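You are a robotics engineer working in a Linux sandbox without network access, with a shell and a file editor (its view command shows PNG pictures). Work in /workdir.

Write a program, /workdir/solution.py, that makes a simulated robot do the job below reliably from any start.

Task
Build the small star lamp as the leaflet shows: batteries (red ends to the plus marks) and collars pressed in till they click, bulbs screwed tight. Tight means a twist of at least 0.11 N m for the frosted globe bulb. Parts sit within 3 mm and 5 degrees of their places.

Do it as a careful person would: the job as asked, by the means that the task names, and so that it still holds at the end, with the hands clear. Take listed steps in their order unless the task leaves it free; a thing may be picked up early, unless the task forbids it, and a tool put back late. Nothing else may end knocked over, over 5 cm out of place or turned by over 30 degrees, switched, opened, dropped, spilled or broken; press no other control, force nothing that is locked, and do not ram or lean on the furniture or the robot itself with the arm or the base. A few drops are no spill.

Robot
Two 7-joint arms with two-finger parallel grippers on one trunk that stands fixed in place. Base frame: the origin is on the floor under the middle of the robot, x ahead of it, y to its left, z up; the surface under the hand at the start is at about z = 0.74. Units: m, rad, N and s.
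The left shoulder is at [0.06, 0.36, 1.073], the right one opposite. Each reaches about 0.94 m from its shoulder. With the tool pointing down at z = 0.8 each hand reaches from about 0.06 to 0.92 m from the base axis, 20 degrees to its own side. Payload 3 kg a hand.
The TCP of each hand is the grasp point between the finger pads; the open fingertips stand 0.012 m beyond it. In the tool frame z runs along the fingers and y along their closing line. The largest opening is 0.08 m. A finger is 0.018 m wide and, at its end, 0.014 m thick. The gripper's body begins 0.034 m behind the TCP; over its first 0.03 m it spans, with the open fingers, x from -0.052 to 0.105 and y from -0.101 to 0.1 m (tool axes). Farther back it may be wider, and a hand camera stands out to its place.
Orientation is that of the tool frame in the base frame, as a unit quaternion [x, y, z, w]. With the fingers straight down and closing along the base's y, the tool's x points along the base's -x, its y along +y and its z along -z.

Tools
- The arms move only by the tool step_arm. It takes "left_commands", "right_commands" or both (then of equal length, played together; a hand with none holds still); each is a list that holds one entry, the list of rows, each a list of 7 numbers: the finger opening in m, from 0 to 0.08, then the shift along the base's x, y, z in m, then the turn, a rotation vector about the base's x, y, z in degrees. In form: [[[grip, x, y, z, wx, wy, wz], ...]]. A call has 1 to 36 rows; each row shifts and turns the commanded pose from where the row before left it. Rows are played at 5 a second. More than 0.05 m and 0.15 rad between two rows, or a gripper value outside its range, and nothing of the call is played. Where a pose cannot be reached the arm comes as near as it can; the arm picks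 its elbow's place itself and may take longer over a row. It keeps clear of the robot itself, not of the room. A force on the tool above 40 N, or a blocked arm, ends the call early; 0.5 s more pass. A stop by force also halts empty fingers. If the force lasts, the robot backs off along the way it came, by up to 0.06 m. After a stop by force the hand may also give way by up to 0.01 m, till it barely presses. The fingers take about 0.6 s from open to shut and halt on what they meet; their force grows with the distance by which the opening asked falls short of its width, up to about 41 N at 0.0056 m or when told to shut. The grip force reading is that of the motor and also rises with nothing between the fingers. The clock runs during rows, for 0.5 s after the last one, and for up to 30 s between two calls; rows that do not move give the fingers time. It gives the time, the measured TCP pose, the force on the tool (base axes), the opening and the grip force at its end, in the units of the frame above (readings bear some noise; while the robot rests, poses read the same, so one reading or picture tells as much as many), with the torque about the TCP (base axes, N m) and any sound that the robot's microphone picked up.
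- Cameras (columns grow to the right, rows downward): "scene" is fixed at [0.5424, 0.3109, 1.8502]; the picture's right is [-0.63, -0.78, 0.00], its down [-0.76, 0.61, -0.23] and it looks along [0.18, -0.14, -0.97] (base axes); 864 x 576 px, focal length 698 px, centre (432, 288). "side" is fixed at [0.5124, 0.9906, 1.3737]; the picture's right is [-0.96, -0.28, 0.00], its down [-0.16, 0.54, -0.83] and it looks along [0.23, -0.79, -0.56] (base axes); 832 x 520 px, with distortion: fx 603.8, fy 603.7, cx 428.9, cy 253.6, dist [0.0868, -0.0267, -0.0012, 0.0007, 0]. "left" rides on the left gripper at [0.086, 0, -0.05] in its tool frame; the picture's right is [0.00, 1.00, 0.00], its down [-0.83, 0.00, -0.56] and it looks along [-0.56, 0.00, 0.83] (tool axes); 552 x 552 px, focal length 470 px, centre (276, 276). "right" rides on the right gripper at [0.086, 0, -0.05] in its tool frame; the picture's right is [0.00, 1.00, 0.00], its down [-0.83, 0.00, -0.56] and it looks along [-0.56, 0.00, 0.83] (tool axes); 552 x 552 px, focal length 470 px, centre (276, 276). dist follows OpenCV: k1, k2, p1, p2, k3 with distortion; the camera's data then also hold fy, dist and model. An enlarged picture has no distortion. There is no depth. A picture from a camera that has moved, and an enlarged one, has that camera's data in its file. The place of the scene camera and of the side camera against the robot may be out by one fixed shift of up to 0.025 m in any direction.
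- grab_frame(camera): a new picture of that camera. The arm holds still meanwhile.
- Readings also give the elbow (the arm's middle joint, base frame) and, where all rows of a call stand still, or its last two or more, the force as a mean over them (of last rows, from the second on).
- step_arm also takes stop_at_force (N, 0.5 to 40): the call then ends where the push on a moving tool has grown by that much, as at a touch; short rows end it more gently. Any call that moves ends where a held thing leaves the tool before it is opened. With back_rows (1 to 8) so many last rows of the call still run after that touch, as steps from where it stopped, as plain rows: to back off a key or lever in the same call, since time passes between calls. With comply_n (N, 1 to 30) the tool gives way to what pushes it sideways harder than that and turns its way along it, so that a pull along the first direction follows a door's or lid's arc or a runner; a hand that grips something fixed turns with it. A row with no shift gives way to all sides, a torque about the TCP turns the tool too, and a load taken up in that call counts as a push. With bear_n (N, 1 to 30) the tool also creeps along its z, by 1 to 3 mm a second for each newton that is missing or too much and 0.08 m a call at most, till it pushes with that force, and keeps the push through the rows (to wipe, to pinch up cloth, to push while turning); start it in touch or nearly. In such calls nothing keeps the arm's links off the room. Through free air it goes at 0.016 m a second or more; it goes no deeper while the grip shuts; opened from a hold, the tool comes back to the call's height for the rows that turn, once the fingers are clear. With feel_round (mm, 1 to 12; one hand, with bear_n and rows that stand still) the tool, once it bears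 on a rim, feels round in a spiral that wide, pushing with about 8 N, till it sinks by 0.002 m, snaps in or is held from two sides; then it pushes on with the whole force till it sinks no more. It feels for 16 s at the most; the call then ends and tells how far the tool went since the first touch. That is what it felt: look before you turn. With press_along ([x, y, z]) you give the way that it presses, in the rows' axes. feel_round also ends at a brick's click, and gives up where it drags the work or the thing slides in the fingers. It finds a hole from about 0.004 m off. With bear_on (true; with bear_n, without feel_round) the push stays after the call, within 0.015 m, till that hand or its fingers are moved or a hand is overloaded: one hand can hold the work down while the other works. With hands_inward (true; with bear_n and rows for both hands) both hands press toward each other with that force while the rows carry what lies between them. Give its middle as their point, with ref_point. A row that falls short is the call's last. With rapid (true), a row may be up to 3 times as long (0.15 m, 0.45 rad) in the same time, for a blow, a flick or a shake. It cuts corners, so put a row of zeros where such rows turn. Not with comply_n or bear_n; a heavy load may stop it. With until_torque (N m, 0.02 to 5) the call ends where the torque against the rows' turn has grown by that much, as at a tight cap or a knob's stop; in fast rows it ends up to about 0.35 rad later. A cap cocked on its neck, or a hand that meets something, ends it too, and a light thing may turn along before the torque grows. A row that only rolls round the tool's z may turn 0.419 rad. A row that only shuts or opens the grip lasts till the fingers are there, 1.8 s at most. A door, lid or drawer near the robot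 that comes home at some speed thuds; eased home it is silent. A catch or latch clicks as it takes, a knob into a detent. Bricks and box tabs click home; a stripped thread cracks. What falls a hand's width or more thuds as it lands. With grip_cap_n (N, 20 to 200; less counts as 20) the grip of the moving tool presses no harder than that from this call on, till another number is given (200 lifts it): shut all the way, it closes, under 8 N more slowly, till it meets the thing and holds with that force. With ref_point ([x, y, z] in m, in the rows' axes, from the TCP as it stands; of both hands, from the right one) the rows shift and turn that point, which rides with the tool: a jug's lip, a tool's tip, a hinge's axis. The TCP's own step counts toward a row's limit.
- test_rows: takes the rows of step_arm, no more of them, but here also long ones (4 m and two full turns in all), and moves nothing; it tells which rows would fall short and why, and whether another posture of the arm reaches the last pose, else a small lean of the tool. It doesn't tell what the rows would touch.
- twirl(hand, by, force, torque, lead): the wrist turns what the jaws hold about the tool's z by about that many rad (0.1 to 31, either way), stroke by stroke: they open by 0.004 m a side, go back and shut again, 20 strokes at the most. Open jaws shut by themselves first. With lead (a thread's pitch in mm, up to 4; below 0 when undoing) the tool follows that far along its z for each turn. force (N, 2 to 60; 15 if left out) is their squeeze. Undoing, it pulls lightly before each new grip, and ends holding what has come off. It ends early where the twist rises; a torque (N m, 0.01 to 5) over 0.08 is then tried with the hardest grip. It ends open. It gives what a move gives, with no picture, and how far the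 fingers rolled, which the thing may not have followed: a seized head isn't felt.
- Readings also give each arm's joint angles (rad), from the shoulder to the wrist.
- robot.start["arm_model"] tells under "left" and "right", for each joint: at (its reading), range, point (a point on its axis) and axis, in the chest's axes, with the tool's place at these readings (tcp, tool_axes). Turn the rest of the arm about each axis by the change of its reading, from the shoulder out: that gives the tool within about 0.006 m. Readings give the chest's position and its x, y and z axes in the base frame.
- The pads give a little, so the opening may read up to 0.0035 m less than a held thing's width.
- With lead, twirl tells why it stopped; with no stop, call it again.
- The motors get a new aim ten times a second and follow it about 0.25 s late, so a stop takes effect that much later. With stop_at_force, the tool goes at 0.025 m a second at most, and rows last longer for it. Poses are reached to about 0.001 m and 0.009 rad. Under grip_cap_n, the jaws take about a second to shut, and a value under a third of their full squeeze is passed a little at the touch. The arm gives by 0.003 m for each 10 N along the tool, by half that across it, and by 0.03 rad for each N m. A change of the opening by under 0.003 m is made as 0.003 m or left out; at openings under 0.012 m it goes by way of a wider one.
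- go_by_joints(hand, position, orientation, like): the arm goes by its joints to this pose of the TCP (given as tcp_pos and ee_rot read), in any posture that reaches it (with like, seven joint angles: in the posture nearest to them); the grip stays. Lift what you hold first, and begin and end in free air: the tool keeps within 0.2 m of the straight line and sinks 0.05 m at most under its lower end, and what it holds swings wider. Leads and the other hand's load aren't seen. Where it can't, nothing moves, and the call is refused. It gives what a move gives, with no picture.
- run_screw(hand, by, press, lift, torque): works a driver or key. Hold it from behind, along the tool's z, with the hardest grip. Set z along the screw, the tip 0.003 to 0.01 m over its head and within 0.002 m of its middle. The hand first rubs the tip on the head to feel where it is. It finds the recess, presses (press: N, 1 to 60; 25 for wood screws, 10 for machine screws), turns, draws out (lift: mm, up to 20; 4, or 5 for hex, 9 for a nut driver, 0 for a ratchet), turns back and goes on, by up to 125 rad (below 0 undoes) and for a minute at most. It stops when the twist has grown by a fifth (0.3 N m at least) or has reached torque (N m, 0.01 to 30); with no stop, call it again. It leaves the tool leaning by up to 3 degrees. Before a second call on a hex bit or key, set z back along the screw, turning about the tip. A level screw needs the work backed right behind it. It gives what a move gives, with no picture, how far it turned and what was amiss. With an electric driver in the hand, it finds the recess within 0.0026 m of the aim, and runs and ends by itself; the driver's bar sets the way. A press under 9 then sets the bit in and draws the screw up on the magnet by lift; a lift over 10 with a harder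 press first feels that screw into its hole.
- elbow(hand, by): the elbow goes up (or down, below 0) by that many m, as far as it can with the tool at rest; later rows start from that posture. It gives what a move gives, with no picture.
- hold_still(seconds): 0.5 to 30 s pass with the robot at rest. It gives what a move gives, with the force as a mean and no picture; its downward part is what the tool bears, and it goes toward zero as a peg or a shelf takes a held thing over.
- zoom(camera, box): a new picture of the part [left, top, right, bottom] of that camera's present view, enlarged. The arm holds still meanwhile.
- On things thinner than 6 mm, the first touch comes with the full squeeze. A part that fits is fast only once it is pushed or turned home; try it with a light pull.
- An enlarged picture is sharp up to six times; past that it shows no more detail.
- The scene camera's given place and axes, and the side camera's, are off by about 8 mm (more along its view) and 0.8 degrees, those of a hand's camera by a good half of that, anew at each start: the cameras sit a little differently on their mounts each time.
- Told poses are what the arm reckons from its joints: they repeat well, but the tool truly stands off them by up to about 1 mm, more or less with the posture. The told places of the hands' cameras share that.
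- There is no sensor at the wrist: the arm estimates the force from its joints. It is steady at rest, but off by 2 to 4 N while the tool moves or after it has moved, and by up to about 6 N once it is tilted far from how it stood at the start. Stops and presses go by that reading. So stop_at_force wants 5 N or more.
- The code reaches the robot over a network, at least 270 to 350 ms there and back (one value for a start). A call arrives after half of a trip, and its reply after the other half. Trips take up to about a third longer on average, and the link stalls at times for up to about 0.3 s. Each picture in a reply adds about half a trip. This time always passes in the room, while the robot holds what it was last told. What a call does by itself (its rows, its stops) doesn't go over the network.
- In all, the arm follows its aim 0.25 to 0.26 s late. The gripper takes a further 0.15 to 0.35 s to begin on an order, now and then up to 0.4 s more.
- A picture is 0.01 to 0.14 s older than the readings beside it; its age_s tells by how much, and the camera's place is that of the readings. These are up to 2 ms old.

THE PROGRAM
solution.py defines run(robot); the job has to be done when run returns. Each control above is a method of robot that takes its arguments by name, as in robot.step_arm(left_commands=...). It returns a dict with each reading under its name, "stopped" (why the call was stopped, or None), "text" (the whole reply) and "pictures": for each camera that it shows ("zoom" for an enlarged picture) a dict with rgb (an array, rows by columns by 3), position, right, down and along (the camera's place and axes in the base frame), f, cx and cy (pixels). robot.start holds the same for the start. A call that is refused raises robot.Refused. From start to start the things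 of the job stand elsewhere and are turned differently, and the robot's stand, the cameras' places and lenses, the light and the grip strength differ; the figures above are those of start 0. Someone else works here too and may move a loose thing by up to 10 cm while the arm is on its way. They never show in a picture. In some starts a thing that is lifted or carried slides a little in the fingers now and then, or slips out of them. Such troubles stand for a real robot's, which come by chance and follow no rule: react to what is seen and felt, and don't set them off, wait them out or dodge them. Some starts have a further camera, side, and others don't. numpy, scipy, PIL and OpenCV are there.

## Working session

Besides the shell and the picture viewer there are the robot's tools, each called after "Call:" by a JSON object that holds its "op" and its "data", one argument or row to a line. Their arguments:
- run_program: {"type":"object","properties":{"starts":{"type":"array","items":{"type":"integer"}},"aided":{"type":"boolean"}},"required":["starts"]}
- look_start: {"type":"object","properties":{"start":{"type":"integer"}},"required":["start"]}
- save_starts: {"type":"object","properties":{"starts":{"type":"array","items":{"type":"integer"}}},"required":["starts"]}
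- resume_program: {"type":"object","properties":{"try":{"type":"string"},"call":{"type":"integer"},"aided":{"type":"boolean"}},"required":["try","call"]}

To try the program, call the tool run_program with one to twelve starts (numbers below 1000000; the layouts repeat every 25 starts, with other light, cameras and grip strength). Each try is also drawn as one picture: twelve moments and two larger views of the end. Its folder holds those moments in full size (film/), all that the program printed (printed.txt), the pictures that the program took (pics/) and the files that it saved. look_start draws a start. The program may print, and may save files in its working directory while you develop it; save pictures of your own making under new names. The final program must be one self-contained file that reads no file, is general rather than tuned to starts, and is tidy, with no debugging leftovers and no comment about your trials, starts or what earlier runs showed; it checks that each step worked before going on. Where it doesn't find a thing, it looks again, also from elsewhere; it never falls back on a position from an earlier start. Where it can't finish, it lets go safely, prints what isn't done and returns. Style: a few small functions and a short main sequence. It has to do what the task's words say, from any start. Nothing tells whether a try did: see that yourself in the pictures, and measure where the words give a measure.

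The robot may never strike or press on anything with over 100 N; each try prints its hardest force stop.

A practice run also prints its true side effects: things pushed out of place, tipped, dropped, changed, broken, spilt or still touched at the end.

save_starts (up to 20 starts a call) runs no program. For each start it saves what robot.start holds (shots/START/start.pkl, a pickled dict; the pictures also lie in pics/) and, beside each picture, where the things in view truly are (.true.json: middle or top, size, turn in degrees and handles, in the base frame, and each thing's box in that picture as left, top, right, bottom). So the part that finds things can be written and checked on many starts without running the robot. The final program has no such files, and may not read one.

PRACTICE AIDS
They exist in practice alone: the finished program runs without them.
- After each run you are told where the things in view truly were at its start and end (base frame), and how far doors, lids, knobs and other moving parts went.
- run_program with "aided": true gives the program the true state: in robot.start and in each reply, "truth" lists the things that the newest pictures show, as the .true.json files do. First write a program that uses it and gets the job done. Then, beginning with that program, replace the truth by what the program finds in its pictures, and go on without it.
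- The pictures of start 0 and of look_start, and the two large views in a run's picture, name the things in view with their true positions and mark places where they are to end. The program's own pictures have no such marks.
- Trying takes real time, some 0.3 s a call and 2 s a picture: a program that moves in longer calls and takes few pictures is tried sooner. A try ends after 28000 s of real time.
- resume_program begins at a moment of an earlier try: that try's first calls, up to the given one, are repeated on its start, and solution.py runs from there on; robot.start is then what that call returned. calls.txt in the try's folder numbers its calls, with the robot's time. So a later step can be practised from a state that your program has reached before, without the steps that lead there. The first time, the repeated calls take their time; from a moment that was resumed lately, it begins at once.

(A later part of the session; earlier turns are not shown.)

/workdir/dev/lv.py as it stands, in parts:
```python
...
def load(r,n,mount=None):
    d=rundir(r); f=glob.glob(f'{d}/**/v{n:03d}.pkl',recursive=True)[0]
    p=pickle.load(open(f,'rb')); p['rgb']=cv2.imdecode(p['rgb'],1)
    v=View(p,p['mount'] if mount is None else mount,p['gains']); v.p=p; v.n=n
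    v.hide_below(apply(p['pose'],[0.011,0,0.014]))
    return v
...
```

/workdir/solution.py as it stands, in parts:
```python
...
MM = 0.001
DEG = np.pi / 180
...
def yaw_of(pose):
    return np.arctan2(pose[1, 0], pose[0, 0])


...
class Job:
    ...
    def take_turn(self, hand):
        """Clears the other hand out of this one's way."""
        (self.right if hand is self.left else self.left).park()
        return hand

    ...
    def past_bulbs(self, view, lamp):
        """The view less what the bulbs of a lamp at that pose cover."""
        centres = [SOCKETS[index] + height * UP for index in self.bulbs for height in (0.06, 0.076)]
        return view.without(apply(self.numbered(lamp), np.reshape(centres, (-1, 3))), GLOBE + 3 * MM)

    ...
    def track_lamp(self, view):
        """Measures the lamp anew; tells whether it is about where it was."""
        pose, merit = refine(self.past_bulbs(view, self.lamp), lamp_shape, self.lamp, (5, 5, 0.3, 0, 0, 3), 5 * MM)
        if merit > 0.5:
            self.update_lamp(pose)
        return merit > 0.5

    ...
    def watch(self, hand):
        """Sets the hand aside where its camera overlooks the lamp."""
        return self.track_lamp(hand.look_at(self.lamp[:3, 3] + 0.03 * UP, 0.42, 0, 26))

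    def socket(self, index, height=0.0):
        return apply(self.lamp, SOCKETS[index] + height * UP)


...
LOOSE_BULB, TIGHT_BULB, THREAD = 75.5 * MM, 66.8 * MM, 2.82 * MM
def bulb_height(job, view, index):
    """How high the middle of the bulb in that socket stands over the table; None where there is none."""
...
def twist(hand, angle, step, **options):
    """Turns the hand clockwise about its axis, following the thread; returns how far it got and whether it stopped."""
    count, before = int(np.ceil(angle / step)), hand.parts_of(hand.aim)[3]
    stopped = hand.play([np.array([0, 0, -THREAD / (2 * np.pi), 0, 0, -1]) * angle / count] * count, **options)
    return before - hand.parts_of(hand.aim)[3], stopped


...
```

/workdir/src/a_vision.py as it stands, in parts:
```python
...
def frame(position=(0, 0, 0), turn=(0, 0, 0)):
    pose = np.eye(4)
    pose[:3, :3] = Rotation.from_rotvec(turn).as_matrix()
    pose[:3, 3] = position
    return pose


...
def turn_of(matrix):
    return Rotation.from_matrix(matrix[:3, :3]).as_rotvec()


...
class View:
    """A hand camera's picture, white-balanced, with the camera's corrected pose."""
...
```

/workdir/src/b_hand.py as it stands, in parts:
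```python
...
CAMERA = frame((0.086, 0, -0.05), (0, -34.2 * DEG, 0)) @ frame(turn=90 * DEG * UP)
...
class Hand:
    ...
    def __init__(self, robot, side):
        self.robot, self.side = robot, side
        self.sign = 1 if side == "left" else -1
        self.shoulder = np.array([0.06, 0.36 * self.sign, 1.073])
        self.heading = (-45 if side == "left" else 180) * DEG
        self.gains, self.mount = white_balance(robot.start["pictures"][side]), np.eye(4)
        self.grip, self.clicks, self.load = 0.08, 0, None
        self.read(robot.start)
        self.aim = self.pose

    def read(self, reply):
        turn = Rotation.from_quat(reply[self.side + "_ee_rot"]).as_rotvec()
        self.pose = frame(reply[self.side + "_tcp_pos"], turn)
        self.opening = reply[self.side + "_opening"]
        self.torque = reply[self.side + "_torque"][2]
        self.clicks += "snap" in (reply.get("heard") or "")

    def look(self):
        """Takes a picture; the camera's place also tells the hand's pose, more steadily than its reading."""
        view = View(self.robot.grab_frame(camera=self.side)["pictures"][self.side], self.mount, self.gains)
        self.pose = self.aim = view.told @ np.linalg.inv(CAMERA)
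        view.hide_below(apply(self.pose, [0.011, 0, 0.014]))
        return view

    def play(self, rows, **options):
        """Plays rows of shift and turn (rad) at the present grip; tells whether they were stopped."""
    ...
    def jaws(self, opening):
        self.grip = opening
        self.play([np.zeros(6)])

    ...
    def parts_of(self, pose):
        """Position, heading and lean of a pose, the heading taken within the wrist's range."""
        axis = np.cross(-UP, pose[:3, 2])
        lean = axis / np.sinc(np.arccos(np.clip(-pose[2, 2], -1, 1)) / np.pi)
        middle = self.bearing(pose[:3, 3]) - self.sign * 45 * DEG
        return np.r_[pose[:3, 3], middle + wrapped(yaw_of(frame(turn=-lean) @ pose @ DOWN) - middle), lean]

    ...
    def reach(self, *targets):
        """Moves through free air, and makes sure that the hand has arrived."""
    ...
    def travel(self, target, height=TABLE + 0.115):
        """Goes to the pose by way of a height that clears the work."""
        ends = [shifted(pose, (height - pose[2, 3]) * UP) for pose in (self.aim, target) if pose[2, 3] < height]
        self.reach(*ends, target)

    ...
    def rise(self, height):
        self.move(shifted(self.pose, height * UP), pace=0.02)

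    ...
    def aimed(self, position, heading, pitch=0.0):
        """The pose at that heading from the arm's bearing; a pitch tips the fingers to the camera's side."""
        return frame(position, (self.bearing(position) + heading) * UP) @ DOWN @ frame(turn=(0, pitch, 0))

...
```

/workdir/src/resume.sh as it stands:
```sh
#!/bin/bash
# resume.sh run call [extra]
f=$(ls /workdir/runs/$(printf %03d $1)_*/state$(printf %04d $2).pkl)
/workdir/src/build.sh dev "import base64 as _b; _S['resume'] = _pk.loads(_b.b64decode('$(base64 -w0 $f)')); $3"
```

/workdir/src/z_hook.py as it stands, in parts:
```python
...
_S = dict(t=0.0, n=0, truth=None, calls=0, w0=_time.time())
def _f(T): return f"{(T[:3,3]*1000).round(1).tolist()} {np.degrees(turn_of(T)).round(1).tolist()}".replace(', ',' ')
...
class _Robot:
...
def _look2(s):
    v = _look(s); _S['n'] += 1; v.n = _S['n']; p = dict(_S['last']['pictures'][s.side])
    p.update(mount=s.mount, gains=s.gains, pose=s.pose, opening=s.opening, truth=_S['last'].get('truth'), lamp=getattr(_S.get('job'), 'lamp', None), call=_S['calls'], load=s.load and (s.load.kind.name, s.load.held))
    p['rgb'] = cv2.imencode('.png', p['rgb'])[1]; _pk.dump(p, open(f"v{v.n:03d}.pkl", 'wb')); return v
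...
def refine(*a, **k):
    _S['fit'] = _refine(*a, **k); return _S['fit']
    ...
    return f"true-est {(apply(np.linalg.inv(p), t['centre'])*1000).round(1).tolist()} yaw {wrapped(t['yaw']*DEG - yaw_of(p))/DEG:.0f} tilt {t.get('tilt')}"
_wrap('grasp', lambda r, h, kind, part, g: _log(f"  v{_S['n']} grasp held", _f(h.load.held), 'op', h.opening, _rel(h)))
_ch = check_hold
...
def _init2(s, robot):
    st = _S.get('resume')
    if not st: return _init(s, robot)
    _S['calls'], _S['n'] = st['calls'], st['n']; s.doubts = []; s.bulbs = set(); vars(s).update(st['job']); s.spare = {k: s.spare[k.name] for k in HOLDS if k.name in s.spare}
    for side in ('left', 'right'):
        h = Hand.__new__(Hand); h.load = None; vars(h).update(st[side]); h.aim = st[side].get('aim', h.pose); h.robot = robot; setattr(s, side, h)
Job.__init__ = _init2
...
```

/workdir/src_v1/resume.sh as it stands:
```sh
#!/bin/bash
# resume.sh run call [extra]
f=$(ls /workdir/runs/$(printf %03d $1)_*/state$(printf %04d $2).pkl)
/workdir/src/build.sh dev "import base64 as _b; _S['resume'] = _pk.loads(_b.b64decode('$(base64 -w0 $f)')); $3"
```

```bash
cd /workdir; sed -n '/== lay_face/,/== fit_collar/p' runs/023_start1/printed.txt | cut -c1-170; echo; sed -n '/== fit_collar \[0\]/,/== fit_collar \[1\]/p' runs/023_start3/printed.txt | cut -c1-200; for s in 1 2 3; do echo S$s; sed '/== tighten_bulb/,$d' runs/023_start$s/printed.txt | grep -E "^\[.*\]      [lr] \[" | sed -E 's/^\[ *([0-9.]+) c[0-9]+\] +//; s/\[0\.[0-9]+, -?0\.[0-9]+, (0\.[0-9]+)\]/z\1/; s/tq.*op [0-9.]+//' | cut -c1-80| awk '{printf "%s |", $0; if (NR%4==0) print ""}'; done
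```

```text
[  83.9 c48] == lay_face [] wall 155
[  88.8 c51]   v16 lamp [775.1 144.8 738.2] [0.0 0.0 13.1] q 0.98
[  91.5 c53]   v17 sight face [[796.0, 484.6, 739.5]]
[  93.7 c55]   v18 sight face [[795.8, 485.2, 739.9]]
[ 101.0 c59] !!!! setback the fingers missed the face
lay_face: the fingers missed the face
[ 108.9 c65]   v19 lamp [775.3 144.7 738.0] [0.0 0.0 13.1] q 0.98
[ 111.5 c67]   v20 sight face [[729.7, 467.5, 741.0]]
[ 113.6 c69]   v21 sight face [[730.1, 467.4, 740.0]]
[ 120.9 c74]   v22 grasp held [-0.2 0.0 19.2] [0.3 180.0 -0.1] op 0.0231 true-est [11.4, 0.0, 13.0] yaw -90 tilt 0
[ 124.4 c76]   v23 hold change [0.0 0.1 1.0] [0.0 -0.0 -0.0] op 0.0231 q 0.46  true-est [11.9, -0.2, 12.8] yaw -90 tilt 0
[ 124.4 c77]   v24 lamp [775.1 144.6 738.1] [0.0 0.0 13.1] q 0.95
[ 126.7 c79]   v25 hold change [-0.0 0.4 0.9] [0.0 -0.0 0.1] op 0.0231 q 0.40  true-est [11.1, -0.3, 12.7] yaw -90 tilt 0
[ 129.1 c80]      l [12] [0.7749, 0.1443, 0.8022] f [-2.1, -0.5, -0.5] tq 0.03 op 0.0231 STOP  
[ 132.6 c81]      l [8, 4, [0, 0, -1]] [0.774, 0.1439, 0.785] f [-0.1, -0.7, 0.4] tq 0.08 op 0.0231 it sank and bears again, or is held from two sides; the commanded pose
[ 132.6 c81]   set down off [0.2 -1.2 -1.2] [0.2 0.0 0.1]
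[ 135.4 c83] == fit_collar [3] wall 265

[ 186.0 c116] == fit_collar [0] wall 366
[ 192.7 c119]   v36 lamp [738.2 132.4 740.4] [0.0 0.0 -0.4] q 0.99
[ 211.2 c129]   v37 sight collar [[717.7, -136.3, 747.0], [629.3, -199.9, 747.0]]
[ 213.7 c131]   v38 sight collar [[717.2, -137.1, 747.0]]
[ 213.7 c131]   v38 close [717.2 -137.1 747.0] [0.0 0.0 0.0] q 0.66 truth [0.717, -0.136, 0.747] yaw -89.0 tilt 0
[ 220.2 c135]   v39 grasp held [-4.4 0.0 9.1] [-0.4 156.9 0.0] op 0.0293 true-est [-0.5, -1.2, 0.0] yaw 73 tilt 0
[ 224.1 c137]   v40 hold change [-0.0 -0.0 1.8] [-0.0 0.0 0.0] op 0.0293 q 0.65  true-est [-0.6, -0.9, -0.4] yaw 73 tilt 0
[ 224.1 c137]   v40 lamp [661.0 141.9 740.3] [0.0 0.0 4.5] q 0.90
[ 226.0 c139]   v41 hold change [0.0 0.0 1.9] [0.0 -0.0 0.0] op 0.0293 q 0.74  true-est [-0.6, -0.7, -0.3] yaw 73 tilt 0
[ 229.1 c140]      r [12] [0.7346, 0.1496, 0.7922] f [-0.2, -5.1, 0.8] tq 0.03 op 0.0293   
[ 229.1 c140]   set down off [-0.3 -1.8 5.1] [0.0 -0.1 -0.2]
[ 236.3 c145]      r [30] [0.7364, 0.1476, 0.7996] f [-0.9, -1.7, 2.9] tq -0.03 op 0.0245 STOP  
[ 238.9 c146]      r [40] [0.7369, 0.1476, 0.7993] f [-2.6, -3.1, 4.8] tq 0.09 op 0.0245 the force on the tool passed its limit at 44 N (the readings are from after the stop); the commanded pose is n 
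[ 241.5 c147]      r [40] [0.7377, 0.1472, 0.7996] f [-3.1, -4.1, 5.7] tq 0.07 op 0.0243 the force on the tool passed its limit at 45 N (the readings are from after the stop); the commanded pose is n 
[ 242.9 c148] == fit_collar [1] wall 499
S1
l [12] z0.7714 f [0.9, -1.0, 2.8]     |l [22] z0.7648 f [1.1, -0.1, 1.4]  STOP snap  |l [12] z0.7649 f [1.4, 0.0, 7.1]     |l [12] z0.7713 f [0.3, -0.1, 1.7]     |
l [22] z0.7648 f [2.0, 0.0, 0.5]  STOP snap  |l [12] z0.7648 f [1.5, 0.2, 5.6]     |l [12] z0.8022 f [-2.1, -0.5, -0.5]  STOP   |l [8, 4, [0, 0, -1]] z0.785 f [-0.1, -0.7, 0.4]  it sank and bears again, or is  |
r [12] z0.7913 f [-0.6, -2.5, -2.9]     |r [30] z0.7985 f [0.6, -1.4, 2.0]  STOP snap  |r [12] z0.7916 f [1.0, -1.0, -0.4]     |r [30] z0.7993 f [0.2, -1.3, 1.1]  STOP snap  |
r [12] z0.7921 f [-0.3, -2.0, -0.1]     |r [30] z0.7989 f [1.5, -1.4, 0.2]  STOP snap  |r [12] z0.7916 f [1.1, -1.3, -0.5]     |r [30] z0.7994 f [1.7, -1.3, -0.1]  STOP snap  |
r [12] z0.7922 f [1.6, -1.3, -1.4]     |r [30] z0.7994 f [1.3, -1.1, 1.4]  STOP snap  |r [12] z0.8146 f [-1.8, -1.7, 3.0]     |r [12] z0.8156 f [-0.2, -2.0, -1.1]  STOP   |
r [12] z0.8141 f [0.9, -3.0, 2.3]     |r [12] z0.8153 f [-1.3, -3.7, 3.4]     |r [12] z0.8148 f [-3.2, -3.3, 8.9]     |S2
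l [12] z0.7716 f [-0.5, -0.3, 2.1]     |l [22] z0.7651 f [0.0, 1.2, 1.1]  STOP snap  |l [12] z0.7651 f [-0.7, 1.8, 7.6]     |l [12] z0.7711 f [-0.2, 0.0, 3.5]     |
l [22] z0.765 f [0.7, -0.1, 2.4]  STOP snap  |l [12] z0.765 f [0.7, -0.2, 8.6]     |l [12] z0.8034 f [0.1, 0.5, 1.7]  STOP   |l [8, 4, [0, 0, -1]] z0.7852 f [0.4, -0.6, -2.6]  it sank and bears again, or is |
r [12] z0.7924 f [-2.4, -0.2, 0.9]     |r [30] z0.7995 f [-1.2, -2.5, 3.5]  STOP snap  |r [12] z0.7915 f [-1.0, 0.1, 0.2]     |r [30] z0.7994 f [-2.3, -0.5, 3.2]  STOP snap  |
r [12] z0.7928 f [-0.3, -1.1, -0.3]     |r [30] z0.7994 f [-0.8, -0.9, 3.3]  STOP snap  |r [12] z0.7937 f [-1.6, 0.6, 0.5]     |r [30] z0.8001 f [-1.1, -0.4, 1.5]  STOP snap  |
r [12] z0.7934 f [-2.0, 0.6, 1.6]     |r [30] z0.8001 f [-1.5, -0.9, 3.4]  STOP snap  |r [12] z0.816 f [-2.7, -2.4, 4.7]     |r [12] z0.8153 f [-3.3, -2.6, 4.2]     |
r [12] z0.815 f [-3.4, -1.7, 5.6]     |r [12] z0.8151 f [-3.5, -0.5, 5.3]     |r [12] z0.8148 f [-3.4, -1.9, 6.4]     |S3
l [12] z0.7709 f [-0.6, 0.7, 5.2]     |l [22] z0.7648 f [0.1, -0.1, 2.5]  STOP snap  |l [12] z0.7648 f [0.9, -0.8, 7.8]     |l [12] z0.7708 f [-0.3, 0.9, 3.8]     |
l [22] z0.7646 f [0.5, -0.8, 3.0]  STOP snap  |l [12] z0.7646 f [0.9, -1.1, 8.8]     |l [12] z0.7859 f [-3.2, 3.1, 7.5]     |r [12] z0.7918 f [-0.4, -2.7, 1.3]     |
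r [30] z0.7984 f [-1.5, -1.6, 4.5]  STOP snap  |r [12] z0.7926 f [0.4, -2.6, -0.1]     |r [30] z0.7985 f [0.2, -1.3, 4.3]  STOP snap  |r [12] z0.7928 f [0.7, -1.1, 0.1]     |
r [30] z0.7986 f [-0.8, -1.9, 3.0]  STOP snap  |r [12] z0.7922 f [-0.2, -5.1, 0.8]     |r [30] z0.7996 f [-0.9, -1.7, 2.9]  STOP   |r [40] z0.7993 f [-2.6, -3.1, 4.8]  the force on the tool passed its limit at 44 |
r [40] z0.7996 f [-3.1, -4.1, 5.7]  the force on the tool passed its limit at 45 |r [12] z0.7919 f [-1.2, -5.1, 1.0]     |r [30] z0.7987 f [0.0, -1.8, 2.2]  STOP snap  |r [12] z0.8153 f [-1.5, -1.7, 0.2]  STOP   |
r [12] z0.8159 f [-1.7, -2.9, 5.9]     |r [12] z0.8156 f [-1.8, -4.0, 4.3]     |r [12] z0.8155 f [-2.1, -4.4, 5.0]     |r [12] z0.8161 f [-2.2, -4.7, 5.4]     |
```

```bash
cd /workdir/dev; python3 - <<'E'
from lv import *
for s in range(25):
    st=pickle.load(open(f'/workdir/shots/{s}/start.pkl','rb')); out=[]
    for side in ('left','right'):
        p=st['pictures'][side]; T=frame(st[side+'_tcp_pos'],Rotation.from_quat(st[side+'_ee_rot']).as_rotvec())
        C=np.linalg.inv(T)@View(p,np.eye(4),np.ones(3)).told
        out.append(f"{(C[:3,3]*1000).round(1)} {np.degrees(turn_of(np.linalg.inv(CAMERA)@C)).round(1)} f{p['f']:.0f} {p['rgb'].shape[:2]} {p['cx']:.0f} {'dist' in p}")
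    print(s,*out,st['chest position'] if 'chest position' in st else '', 'side' in st['pictures'])
print([k for k in st])
E
```

```text
0 [ 86.    0.1 -51.1] [-0.1 -0.1 -0. ] f470 (552, 552) 276 False [ 85.7   1.4 -49.8] [-0.  -0.1 -0.1] f470 (552, 552) 276 False [0.0001, 0.0, 1.073] True
1 [ 85.9   0.  -50.7] [ 0. -0.  0.] f470 (552, 552) 276 False [ 89.    0.6 -47.5] [-0. -0. -0.] f470 (552, 552) 276 False [0.0001, -0.0001, 1.073] True
2 [ 86.3   0.2 -51.1] [ 0.1 -0.   0.1] f470 (552, 552) 276 False [ 86.8   0.8 -49.6] [-0.   0.   0.1] f470 (552, 552) 276 False [0.0, 0.0001, 1.073] True
3 [ 86.   -0.4 -50.8] [-0.  -0.1 -0. ] f470 (552, 552) 276 False [ 85.2  -1.3 -49.8] [-0. -0. -0.] f470 (552, 552) 276 False [-0.0, 0.0, 1.0731] True
4 [ 86.2  -0.4 -51. ] [-0.   0.1  0. ] f470 (552, 552) 276 False [ 85.7  -1.1 -50. ] [-0.   0.1  0.1] f470 (552, 552) 276 False [-0.0001, 0.0, 1.073] True
5 [ 85.9   0.1 -50.8] [ 0.  -0.1 -0.1] f470 (552, 552) 276 False [ 86.1   1.1 -50.1] [-0.  -0.1 -0.1] f470 (552, 552) 276 False [0.0001, 0.0001, 1.0732] True
6 [ 86.   -0.1 -50.9] [ 0. -0.  0.] f470 (552, 552) 276 False [ 86.   -1.  -49.9] [-0.  0. -0.] f470 (552, 552) 276 False [-0.0, 0.0, 1.0731] True
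7 [ 86.    0.1 -50.8] [ 0.   0.  -0.1] f470 (552, 552) 276 False [ 86.2   1.  -49.8] [ 0.1 -0.  -0. ] f470 (552, 552) 276 False [0.0001, 0.0, 1.073] True
8 [ 86.3  -0.2 -50.6] [ 0.  -0.1 -0. ] f470 (552, 552) 276 False [ 85.2  -0.5 -49.5] [ 0.  -0.1  0. ] f470 (552, 552) 276 False [-0.0, -0.0001, 1.0732] True
9 [ 86.4   0.3 -51. ] [ 0. -0. -0.] f470 (552, 552) 276 False [ 87.2   0.6 -50.1] [ 0.1 -0.  -0. ] f470 (552, 552) 276 False [0.0002, 0.0001, 1.0728] True
10 [ 86.2   0.1 -50.9] [-0.   0.1  0. ] f470 (552, 552) 276 False [ 87.1  -1.2 -50. ] [-0.   0.1  0. ] f470 (552, 552) 276 False [-0.0001, -0.0, 1.073] True
11 [ 86.1   0.  -51.2] [-0. -0.  0.] f470 (552, 552) 276 False [ 86.   -1.6 -49.5] [-0.  -0.   0.1] f470 (552, 552) 276 False [0.0002, 0.0001, 1.0729] True
12 [ 86.3  -0.1 -51. ] [-0.1  0.1 -0. ] f470 (552, 552) 276 False [ 85.6  -1.1 -49.7] [-0.1  0.2 -0.1] f470 (552, 552) 276 False [-0.0002, -0.0001, 1.073] True
13 [ 86.3   0.  -50.5] [-0.1 -0.1 -0.1] f470 (552, 552) 276 False [ 85.7  -0.9 -49.6] [-0.1 -0.1 -0.1] f470 (552, 552) 276 False [0.0, 0.0001, 1.0729] True
14 [ 86.4   0.1 -50.9] [0.  0.1 0. ] f470 (552, 552) 276 False [ 87.2   0.2 -50.1] [0.1 0.1 0. ] f470 (552, 552) 276 False [0.0, -0.0, 1.073] True
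15 [ 86.1  -0.1 -50.9] [ 0.  -0.  -0.1] f470 (552, 552) 276 False [ 87.3  -1.1 -49.7] [ 0.  -0.1 -0.1] f470 (552, 552) 276 False [-0.0002, 0.0001, 1.073] True
16 [ 86.2   0.2 -51. ] [ 0.  -0.   0.1] f470 (552, 552) 276 False [ 85.8   0.8 -49.9] [0.1 0.  0. ] f470 (552, 552) 276 False [-0.0001, 0.0, 1.0732] True
17 [ 86.    0.3 -50.9] [-0.1 -0.   0.1] f470 (552, 552) 276 False [ 85.2   1.5 -47.9] [-0.  -0.   0.1] f470 (552, 552) 276 False [0.0, 0.0, 1.0729] True
18 [ 85.9   0.  -50.9] [0.1 0.1 0. ] f470 (552, 552) 276 False [ 85.    0.6 -50.1] [0.1 0.1 0. ] f470 (552, 552) 276 False [0.0, 0.0001, 1.0732] True
19 [ 86.4   0.2 -50.8] [-0.2 -0.  -0. ] f470 (552, 552) 276 False [ 85.9  -0.9 -48.6] [-0.1 -0.   0. ] f470 (552, 552) 276 False [-0.0002, -0.0001, 1.0729] True
20 [ 86.   -0.1 -51.1] [ 0.1 -0.   0. ] f470 (552, 552) 276 False [ 85.    0.2 -49.8] [ 0. -0. -0.] f470 (552, 552) 276 False [-0.0001, -0.0002, 1.0729] True
21 [ 86.4   0.3 -50.8] [-0.  -0.1  0. ] f470 (552, 552) 276 False [ 86.6   0.5 -50. ] [-0. -0.  0.] f470 (552, 552) 276 False [0.0001, -0.0, 1.073] True
22 [ 85.9  -0.3 -51.1] [-0.1 -0.  -0. ] f470 (552, 552) 276 False [ 84.7   0.1 -50.1] [-0.1 -0.  -0. ] f470 (552, 552) 276 False [-0.0001, -0.0001, 1.0731] True
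23 [ 85.9   0.1 -50.7] [ 0.   0.1 -0. ] f470 (552, 552) 276 False [ 86.6   1.5 -50. ] [ 0.1  0.1 -0.1] f470 (552, 552) 276 False [-0.0, 0.0, 1.073] True
24 [ 86.1  -0.4 -50.8] [-0.  -0.   0.2] f470 (552, 552) 276 False [ 86.8  -0.4 -50.2] [-0.1 -0.   0.1] f470 (552, 552) 276 False [-0.0001, -0.0, 1.0731] True
['stopped', 'text', 'time_s', 'left_tcp_pos', 'left_ee_rot', 'left_ft_force', 'left_torque', 'left_opening', 'left_grip_force', 'left_joint angles', 'left_elbow', 'right_tcp_pos', 'right_ee_rot', 'right_ft_force', 'right_torque', 'right_opening', 'right_grip_force', 'right_joint angles', 'right_elbow', 'chest position', 'chest axes', 'pictures', 'arm_model']
```

```bash
cd /workdir; python3 - <<'E'
p='src/b_hand.py'; s=open(p).read()
s=s.replace('''        self.grip, self.clicks, self.load = 0.08, 0, None
        self.read(robot.start)
        self.aim = self.pose
''','''        self.grip, self.clicks, self.load, self.bias = 0.08, 0, None, np.zeros(3)
        self.read(robot.start)
        self.aim = self.pose
''')
s=s.replace('''frame(reply[self.side + "_tcp_pos"], turn)''','''frame(reply[self.side + "_tcp_pos"] + self.bias, turn)''')
s=s.replace('''        """Takes a picture; the camera's place also tells the hand's pose, more steadily than its reading."""
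        view = View(self.robot.grab_frame(camera=self.side)["pictures"][self.side], self.mount, self.gains)
        self.pose = self.aim = view.told @ np.linalg.inv(CAMERA)
''','''        """Takes a picture, and brings the hand's readings into line with its camera's place."""
        view = View(self.robot.grab_frame(camera=self.side)["pictures"][self.side], self.mount, self.gains)
        self.aim = view.told @ np.linalg.inv(CAMERA)
        self.bias = self.bias + (self.aim - self.pose)[:3, 3]
        self.pose = self.aim
''')
open(p,'w').write(s)
p='src/z_hook.py'; s=open(p).read()
s=s.replace("h.load = None; vars(h)","h.load = None; h.bias = np.zeros(3); vars(h)")
s=s.replace("load=s.load and","bias=s.bias, load=s.load and")
s=s.replace("_f(h.load.held), 'op'","_f(h.load.held), 'bias', (h.bias*1000).round(1), 'op'")
open(p,'w').write(s)
E
cat > dev/x3.py <<'E'
def run(robot):
  robot=_Robot(robot); job=Job(robot); _S['job']=job
  try:
    hand=job.take_turn(job.left); job.watch(job.right)
    def yaw():
        ok=job.track_lamp(job.right.look()); return round(yaw_of(job.lamp)/DEG,1), ok
    def tw(angle,step,**o):
        n=int(round(angle/step)); hand.play([np.array([0,0,0,0,0,-step*DEG])]*n,**o); r=_S['last']
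        return (round(hand.parts_of(hand.pose)[3]/DEG), r['left_torque'][2], r['left_ft_force'][2], bool(r['stopped']), r.get('heard') or '')
    for index in (0,1):
        hand.grip=0.046
        hand.travel(hand.aimed(job.socket(index, LOOSE_BULB + 0.06), 105 * DEG)); view=hand.look(); job.track_lamp(view); bulb_height(job,view,index)
        hand.reach(hand.aimed(job.socket(index, LOOSE_BULB), 105 * DEG)); print('yaw',yaw())
        for k in range(3):
            hand.jaws(0.0); twist(hand,292*DEG,23*DEG); hand.jaws(0.046); hand.play([np.array([0,0,0,0,0,292*DEG/13])]*13)
        hand.jaws(0.0); twist(hand,120*DEG,20*DEG); total=996; y0=yaw()[0]; print('yaw',y0)
        for k in range(12):
            d,st=twist(hand,12*DEG,4*DEG,until_torque=0.2); total+=d/DEG
            v=hand.look(); q=refine(job.past_bulbs(v,job.lamp),lamp_shape,job.lamp,(5,5,.3,0,0,3),8*MM)
            y=yaw(); print('total',round(total),st,'yaw',y,'own view',_f(q[0]),round(q[1],2))
            if y0-y[0]>3: break
        if index==0:
            for bear in (0,5,10):
                hand.jaws(0.046); hand.play([np.array([0,0,0,0,0,6*DEG])]); tw(6,2)
                free=[tw(4,2) for _ in range(3)]
                hand.play([np.array([0,0,0,0,0,6*DEG])]*3); tw(6,2); hand.jaws(0.0)
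                o=dict(bear_n=bear) if bear else {}
                held=[tw(4,2,**o) for _ in range(3)]; hand.aim=hand.pose
                print('bear',bear,'\n  free',free,'\n  held',held,'yaw',yaw())
        else:
            for th in (0.2,0.3,0.4,0.5):
                print('seated thr',th,tw(10,2,until_torque=th),yaw())
            hand.jaws(0.046)
            for th in (0.05,0.1,0.15,0.2):
                hand.play([np.array([0,0,0,0,0,5*DEG])]*2); hand.play([np.zeros(6)]); print('open thr',th,tw(10,2,until_torque=th))
            hand.jaws(0.0)
            for bear in (20,30):
                print('bear',bear,[tw(4,2,bear_n=bear) for _ in range(2)],yaw()); hand.aim=hand.pose
        hand.jaws(0.046); hand.rise(0.075); view=hand.look(); job.track_lamp(view); bulb_height(job,view,index)
  except Exception: print(_tb.format_exc())
E
sed -i 's/ls \/workdir\/runs\/$(printf %03d $1)_\*\//ls \/workdir\/runs\/$1\//' src/resume.sh; cat src/resume.sh; src/resume.sh 023_start3 236 "" && cat dev/x3.py >> solution.py && python3 -c "import solution"
```

```text
#!/bin/bash
# resume.sh run call [extra]
f=$(ls /workdir/runs/$1/state$(printf %04d $2).pkl)
/workdir/src/build.sh dev "import base64 as _b; _S['resume'] = _pk.loads(_b.b64decode('$(base64 -w0 $f)')); $3"
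1089 solution.py
```

Call:
{"op": "resume_program", "data": {
  "try": "023_start3",
  "call": 236,
  "aided": true
}}

```text
start 3: the program ran to its end; ended at 624 s after 187 calls; force stops 2, the hardest at 45 N; side effects: none; picture: runs/024_start3/film.png
truly, at the start (base frame, m): black star pan middle [0.751, 0.132, 0.762], turned -91.0 degrees; copper star face middle [0.697, 0.434, 0.753], turned -90.0 degrees; blue battery middle [0.634, -0.071, 0.753], turned -82.0 degrees; blue battery middle [0.675, -0.065, 0.753], turned -82.0 degrees; brass collar middle [0.727, -0.038, 0.747], turned -80.0 degrees; brass collar middle [0.717, -0.136, 0.747], turned -89.0 degrees; brass collar middle [0.721, -0.207, 0.747], turned -97.0 degrees; brass collar middle [0.645, -0.137, 0.747], turned -78.0 degrees; brass collar middle [0.631, -0.198, 0.747], turned -93.0 degrees; frosted globe bulb middle [0.862, -0.074, 0.773], turned -91.0 degrees; frosted globe bulb middle [0.861, -0.142, 0.773], turned -91.0 degrees; frosted globe bulb middle [0.86, -0.21, 0.773], turned -91.0 degrees; frosted globe bulb middle [0.798, -0.107, 0.773], turned -91.0 degrees; frosted globe bulb middle [0.797, -0.175, 0.773], turned -91.0 degrees; gingerbread fence middle [0.699, -0.397, 0.77], turned -90.0 degrees; flat-topped fir biscuit middle [0.749, -0.402, 0.785], turned -90.0 degrees
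truly, at the end (base frame, m): black star pan middle [0.695, 0.264, 0.762], turned 50.0 degrees; copper star face middle [0.709, 0.268, 0.78], turned -22.0 degrees; blue battery middle [0.716, 0.247, 0.756], turned 51.0 degrees; blue battery middle [0.694, 0.265, 0.756], turned 51.0 degrees; brass collar middle [0.779, 0.252, 0.777], turned 72.0 degrees; brass collar middle [0.648, 0.303, 0.778], turned 65.0 degrees; brass collar middle [0.723, 0.184, 0.777], turned 77.0 degrees; brass collar middle [0.732, 0.325, 0.777], turned 74.0 degrees; brass collar middle [0.642, 0.216, 0.777], turned 73.0 degrees; frosted globe bulb middle [0.779, 0.252, 0.806], turned 65.0 degrees; frosted globe bulb middle [0.723, 0.184, 0.805], turned 33.0 degrees; frosted globe bulb middle [0.732, 0.325, 0.806], turned 69.0 degrees; frosted globe bulb middle [0.642, 0.216, 0.805], turned -52.0 degrees; frosted globe bulb middle [0.648, 0.303, 0.797], turned 68.0 degrees; battery rest middle [0.654, -0.068, 0.744], turned -82.0 degrees; bulb stand middle [0.829, -0.141, 0.75], turned -91.0 degrees
(np.float64(5.0), np.False_) own view [664.3 143.5 740.0] [0.0 0.0 4.2] 0.03
[ 583.8 c390]      l [0.2] [0.6787, 0.2197, 0.8008] f [-0.2, -0.2, 0.5] tq 0.1 op 0.0   
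[ 583.8 c390]     twist 12 of 12 tq 0.10
[ 583.8 c392]   v130 lamp [668.9 146.1 740.0] [0.0 0.0 4.7] q 0.03
total 1136 False yaw (np.float64(5.0), np.False_) own view [669.8 145.6 740.0] [0.0 0.0 4.4] 0.02
[ 586.6 c393]      l [0.2] [0.6788, 0.22, 0.8005] f [-1.1, 0.1, 2.0] tq -0.05 op 0.0   
[ 586.6 c394]   v131 lamp [669.0 146.0 740.0] [0.0 0.0 4.6] q 0.03
seated thr 0.2 (-178, -0.05, 2.0, False, '') (np.float64(5.0), np.False_)
[ 589.0 c395]      l [0.3] [0.6784, 0.2203, 0.8005] f [-4.3, 0.3, 2.2] tq -0.01 op 0.0   
[ 589.0 c396]   v132 lamp [669.1 146.2 740.0] [0.0 0.0 4.8] q 0.03
seated thr 0.3 (-188, -0.01, 2.2, False, '') (np.float64(5.0), np.False_)
[ 591.4 c397]      l [0.4] [0.6789, 0.2202, 0.8005] f [-0.1, 0.5, 1.1] tq -0.03 op 0.0   
[ 591.4 c398]   v133 lamp [667.8 145.9 740.0] [0.0 0.0 4.3] q 0.03
seated thr 0.4 (-198, -0.03, 1.1, False, '') (np.float64(5.0), np.False_)
[ 593.7 c399]      l [0.5] [0.679, 0.2199, 0.8002] f [0.0, 0.2, 1.5] tq -0.07 op 0.0   
[ 593.7 c400]   v134 lamp [669.9 145.1 740.0] [0.0 0.0 4.3] q 0.04
seated thr 0.5 (-208, -0.07, 1.5, False, '') (np.float64(5.0), np.False_)
[ 599.6 c404]      l [0.05] [0.6778, 0.2181, 0.8011] f [0.1, -0.2, 1.2] tq -0.06 op 0.0461 the torque grew by the amount asked; the commanded pose is now the measured one  
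open thr 0.05 (-202, -0.06, 1.2, True, '')
[ 604.0 c407]      l [0.1] [0.6779, 0.2177, 0.8011] f [-2.0, -0.6, 1.0] tq 0.04 op 0.0461 the torque grew by the amount asked; the commanded pose is now the measured one  
open thr 0.1 (-201, 0.04, 1.0, True, '')
[ 608.1 c410]      l [0.15] [0.678, 0.2172, 0.8015] f [0.2, 0.2, 1.0] tq 0.0 op 0.0463   
open thr 0.15 (-201, 0.0, 1.0, False, '')
[ 612.2 c413]      l [0.2] [0.6779, 0.2174, 0.8014] f [1.1, 0.4, 1.0] tq -0.07 op 0.0463   
open thr 0.2 (-201, -0.07, 1.0, False, '')
[ 616.2 c417]   v135 lamp [662.6 142.9 740.0] [0.0 0.0 4.6] q 0.01
bear 20 [(-205, 0.0, 2.1, False, ''), (-209, 0.04, 11.6, False, '')] (np.float64(5.0), np.False_)
[ 619.3 c420]   v136 lamp [662.6 142.6 740.0] [0.0 0.0 4.6] q 0.02
bear 30 [(-213, 0.07, 27.5, False, ''), (-217, 0.13, 29.5, False, '')] (np.float64(5.0), np.False_)
[ 623.7 c423]   v137 lamp [662.7 148.4 740.0] [0.0 0.0 5.7] q 0.15
[ 623.7 c423]   v137 bulb 1 height None off [ 1.8  0.6 64.1] q 0.11 truth [0.642, 0.216, 0.805] yaw -52.0 tilt 0
```

```bash
cd /workdir; grep -vE "twist |\] +v[0-9]+ lamp" runs/024_start3/printed.txt | sed 's/np.float64//g; s/np.True_/T/g; s/np.False_/F/g; s/the torque grew.*/TQ/' | cut -c1-200 | head -50; cd dev; python3 lv.py runs/../../runs/024_start3 480 4 72 73 74 75 76 77 78 79 2>/dev/null || python3 lv.py /workdir/runs/024_start3 480 4 72 73 74 75 76 77 78 79
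```

```text
[ 385.1 c241]   v73 bulb 0 height 77.98 off [ 0.  -0.5 78. ] q 1.00 truth [0.736, 0.15, 0.806] yaw -68.0 tilt 0
yaw ((4.6), T)
yaw 5.1
[ 424.9 c259]      l [0.2] [0.7351, 0.1508, 0.8067] f [-0.4, 0.6, 1.9] tq 0.03 op 0.0328   
total 1008 False yaw ((5.1), T) own view [663.2 144.8 740.0] [0.0 0.0 5.1] 0.0
[ 427.3 c262]      l [0.2] [0.7351, 0.1508, 0.8066] f [0.6, -1.5, 1.7] tq -0.09 op 0.0328   
total 1020 False yaw ((5.0), T) own view [663.0 144.6 740.0] [0.0 0.0 5.1] 0.0
[ 430.3 c265]      l [0.2] [0.7351, 0.1508, 0.8065] f [-0.4, -0.5, 1.7] tq -0.03 op 0.0328   
total 1032 False yaw ((5.0), T) own view [661.4 143.3 740.0] [0.0 0.0 5.3] 0.91
[ 432.8 c268]      l [0.2] [0.735, 0.1508, 0.8064] f [-0.7, 1.0, 1.7] tq 0.04 op 0.0328   
total 1044 False yaw ((5.0), T) own view [661.1 143.4 740.0] [0.0 0.0 5.3] 0.73
[ 435.2 c271]      l [0.2] [0.735, 0.1508, 0.8063] f [0.0, 0.2, 2.0] tq 0.01 op 0.0328   
total 1056 False yaw ((5.0), T) own view [660.8 143.5 740.5] [0.0 0.0 5.3] 0.75
[ 437.6 c274]      l [0.2] [0.7349, 0.1508, 0.8062] f [0.6, -0.3, 0.7] tq 0.2 op 0.0328   
total 1068 False yaw ((5.0), T) own view [660.8 143.5 740.6] [0.0 0.0 5.3] 0.91
[ 440.1 c277]      l [0.2] [0.7348, 0.1509, 0.8061] f [-1.7, 0.4, 0.6] tq 0.32 op 0.0328   
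total 1080 False yaw ((5.0), T) own view [660.6 143.5 740.5] [0.0 0.0 5.3] 0.97
[ 442.5 c280]      l [0.2] [0.735, 0.1514, 0.8061] f [0.2, -1.0, 0.3] tq 0.41 op 0.0328   
total 1092 False yaw ((5.0), F) own view [660.8 159.9 740.6] [0.0 0.0 -6.8] 0.97
[ 444.6 c283]      l [0.2] [0.735, 0.1511, 0.8061] f [1.3, -1.3, 1.4] tq -0.24 op 0.0328 TQ
total 1093 True yaw ((5.0), F) own view [661.8 164.6 740.5] [0.0 0.0 -10.8] 0.97
[ 446.9 c286]      l [0.2] [0.7349, 0.1509, 0.8061] f [0.1, 0.2, 1.7] tq -0.08 op 0.0328 TQ
total 1095 True yaw ((5.0), F) own view [661.8 165.1 740.6] [0.0 0.0 -11.3] 1.0
[ 449.1 c289]      l [0.2] [0.735, 0.1513, 0.8061] f [-0.6, -0.9, 1.9] tq -0.08 op 0.0328 TQ
total 1097 True yaw ((5.0), F) own view [660.8 170.9 740.0] [0.0 0.0 -16.1] 0.25
[ 451.5 c292]      l [0.2] [0.7347, 0.1501, 0.8063] f [-1.7, -1.7, 2.1] tq -0.12 op 0.0328 TQ
total 1103 True yaw ((5.0), F) own view [667.7 144.3 740.0] [0.0 0.0 2.6] 0.07
bear 0 
  free [(-142, -0.06, 2.2, False, ''), (-146, 0.13, 1.8, False, ''), (-150, -0.09, 1.4, False, '')] 
  held [(-141, 0.54, 2.0, False, ''), (-145, 0.6, 1.8, False, ''), (-149, 0.75, 1.8, False, '')] yaw ((5.0), F)
bear 5 
  free [(-154, 0.05, 1.5, False, ''), (-158, -0.09, 1.7, False, ''), (-162, 0.0, 1.7, False, '')] 
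  held [(-152, 0.74, 5.1, False, ''), (-156, 0.75, 3.1, False, ''), (-161, 0.75, 6.8, False, '')] yaw ((5.0), F)
bear 10 
  free [(-166, -0.04, 1.7, False, ''), (-170, -0.07, 2.0, False, ''), (-174, -0.03, 1.9, False, '')] 
  held [(-165, 0.35, 10.1, False, ''), (-168, 0.92, 8.9, False, ''), (-172, 0.81, 8.6, False, '')] yaw ((5.0), F)
[ 505.1 c336]   v103 bulb 0 height 68.73 off [-3.4 -0.7 68.7] q 0.93 truth [0.733, 0.15, 0.797] yaw -102.0 tilt 0
[ 513.3 c338]   v104 bulb 1 height None off [-1.9 -0.6 64.8] q 0.12 truth [0.724, 0.237, 0.806] yaw -101.0 tilt 0
yaw ((5.0), F)
yaw 5.0
[ 556.6 c357]      l [0.2] [0.6796, 0.2205, 0.8001] f [-1.0, 0.4, 1.7] tq -0.08 op 0.0   
total 1008 False yaw ((5.0), F) own view [663.2 144.4 740.0] [0.0 0.0 5.0] 0.0
[ 559.1 c360]      l [0.2] [0.6792, 0.2206, 0.8007] f [-1.4, -0.2, 0.2] tq -0.08 op 0.0   
total 1020 False yaw ((5.0), F) own view [663.2 140.6 740.0] [0.0 0.0 5.7] 0.04
[ 561.5 c363]      l [0.2] [0.6787, 0.2195, 0.8012] f [-0.4, -0.1, 2.2] tq 0.0 op 0.0 TQ
total 1028 True yaw ((5.0), F) own view [661.0 144.0 740.0] [0.0 0.0 5.9] 0.03
[ 564.1 c366]      l [0.2] [0.6774, 0.2203, 0.8004] f [-2.5, 0.3, 2.4] tq 0.0 op 0.0   
total 1040 False yaw ((5.0), F) own view [662.8 144.7 740.0] [0.0 0.0 5.2] 0.0
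[ 566.6 c369]      l [0.2] [0.6788, 0.2197, 0.8006] f [-0.4, 0.4, 0.3] tq -0.06 op 0.0   
total 1052 False yaw ((5.0), F) own view [668.2 142.6 740.0] [0.0 0.0 4.6] 0.03
```

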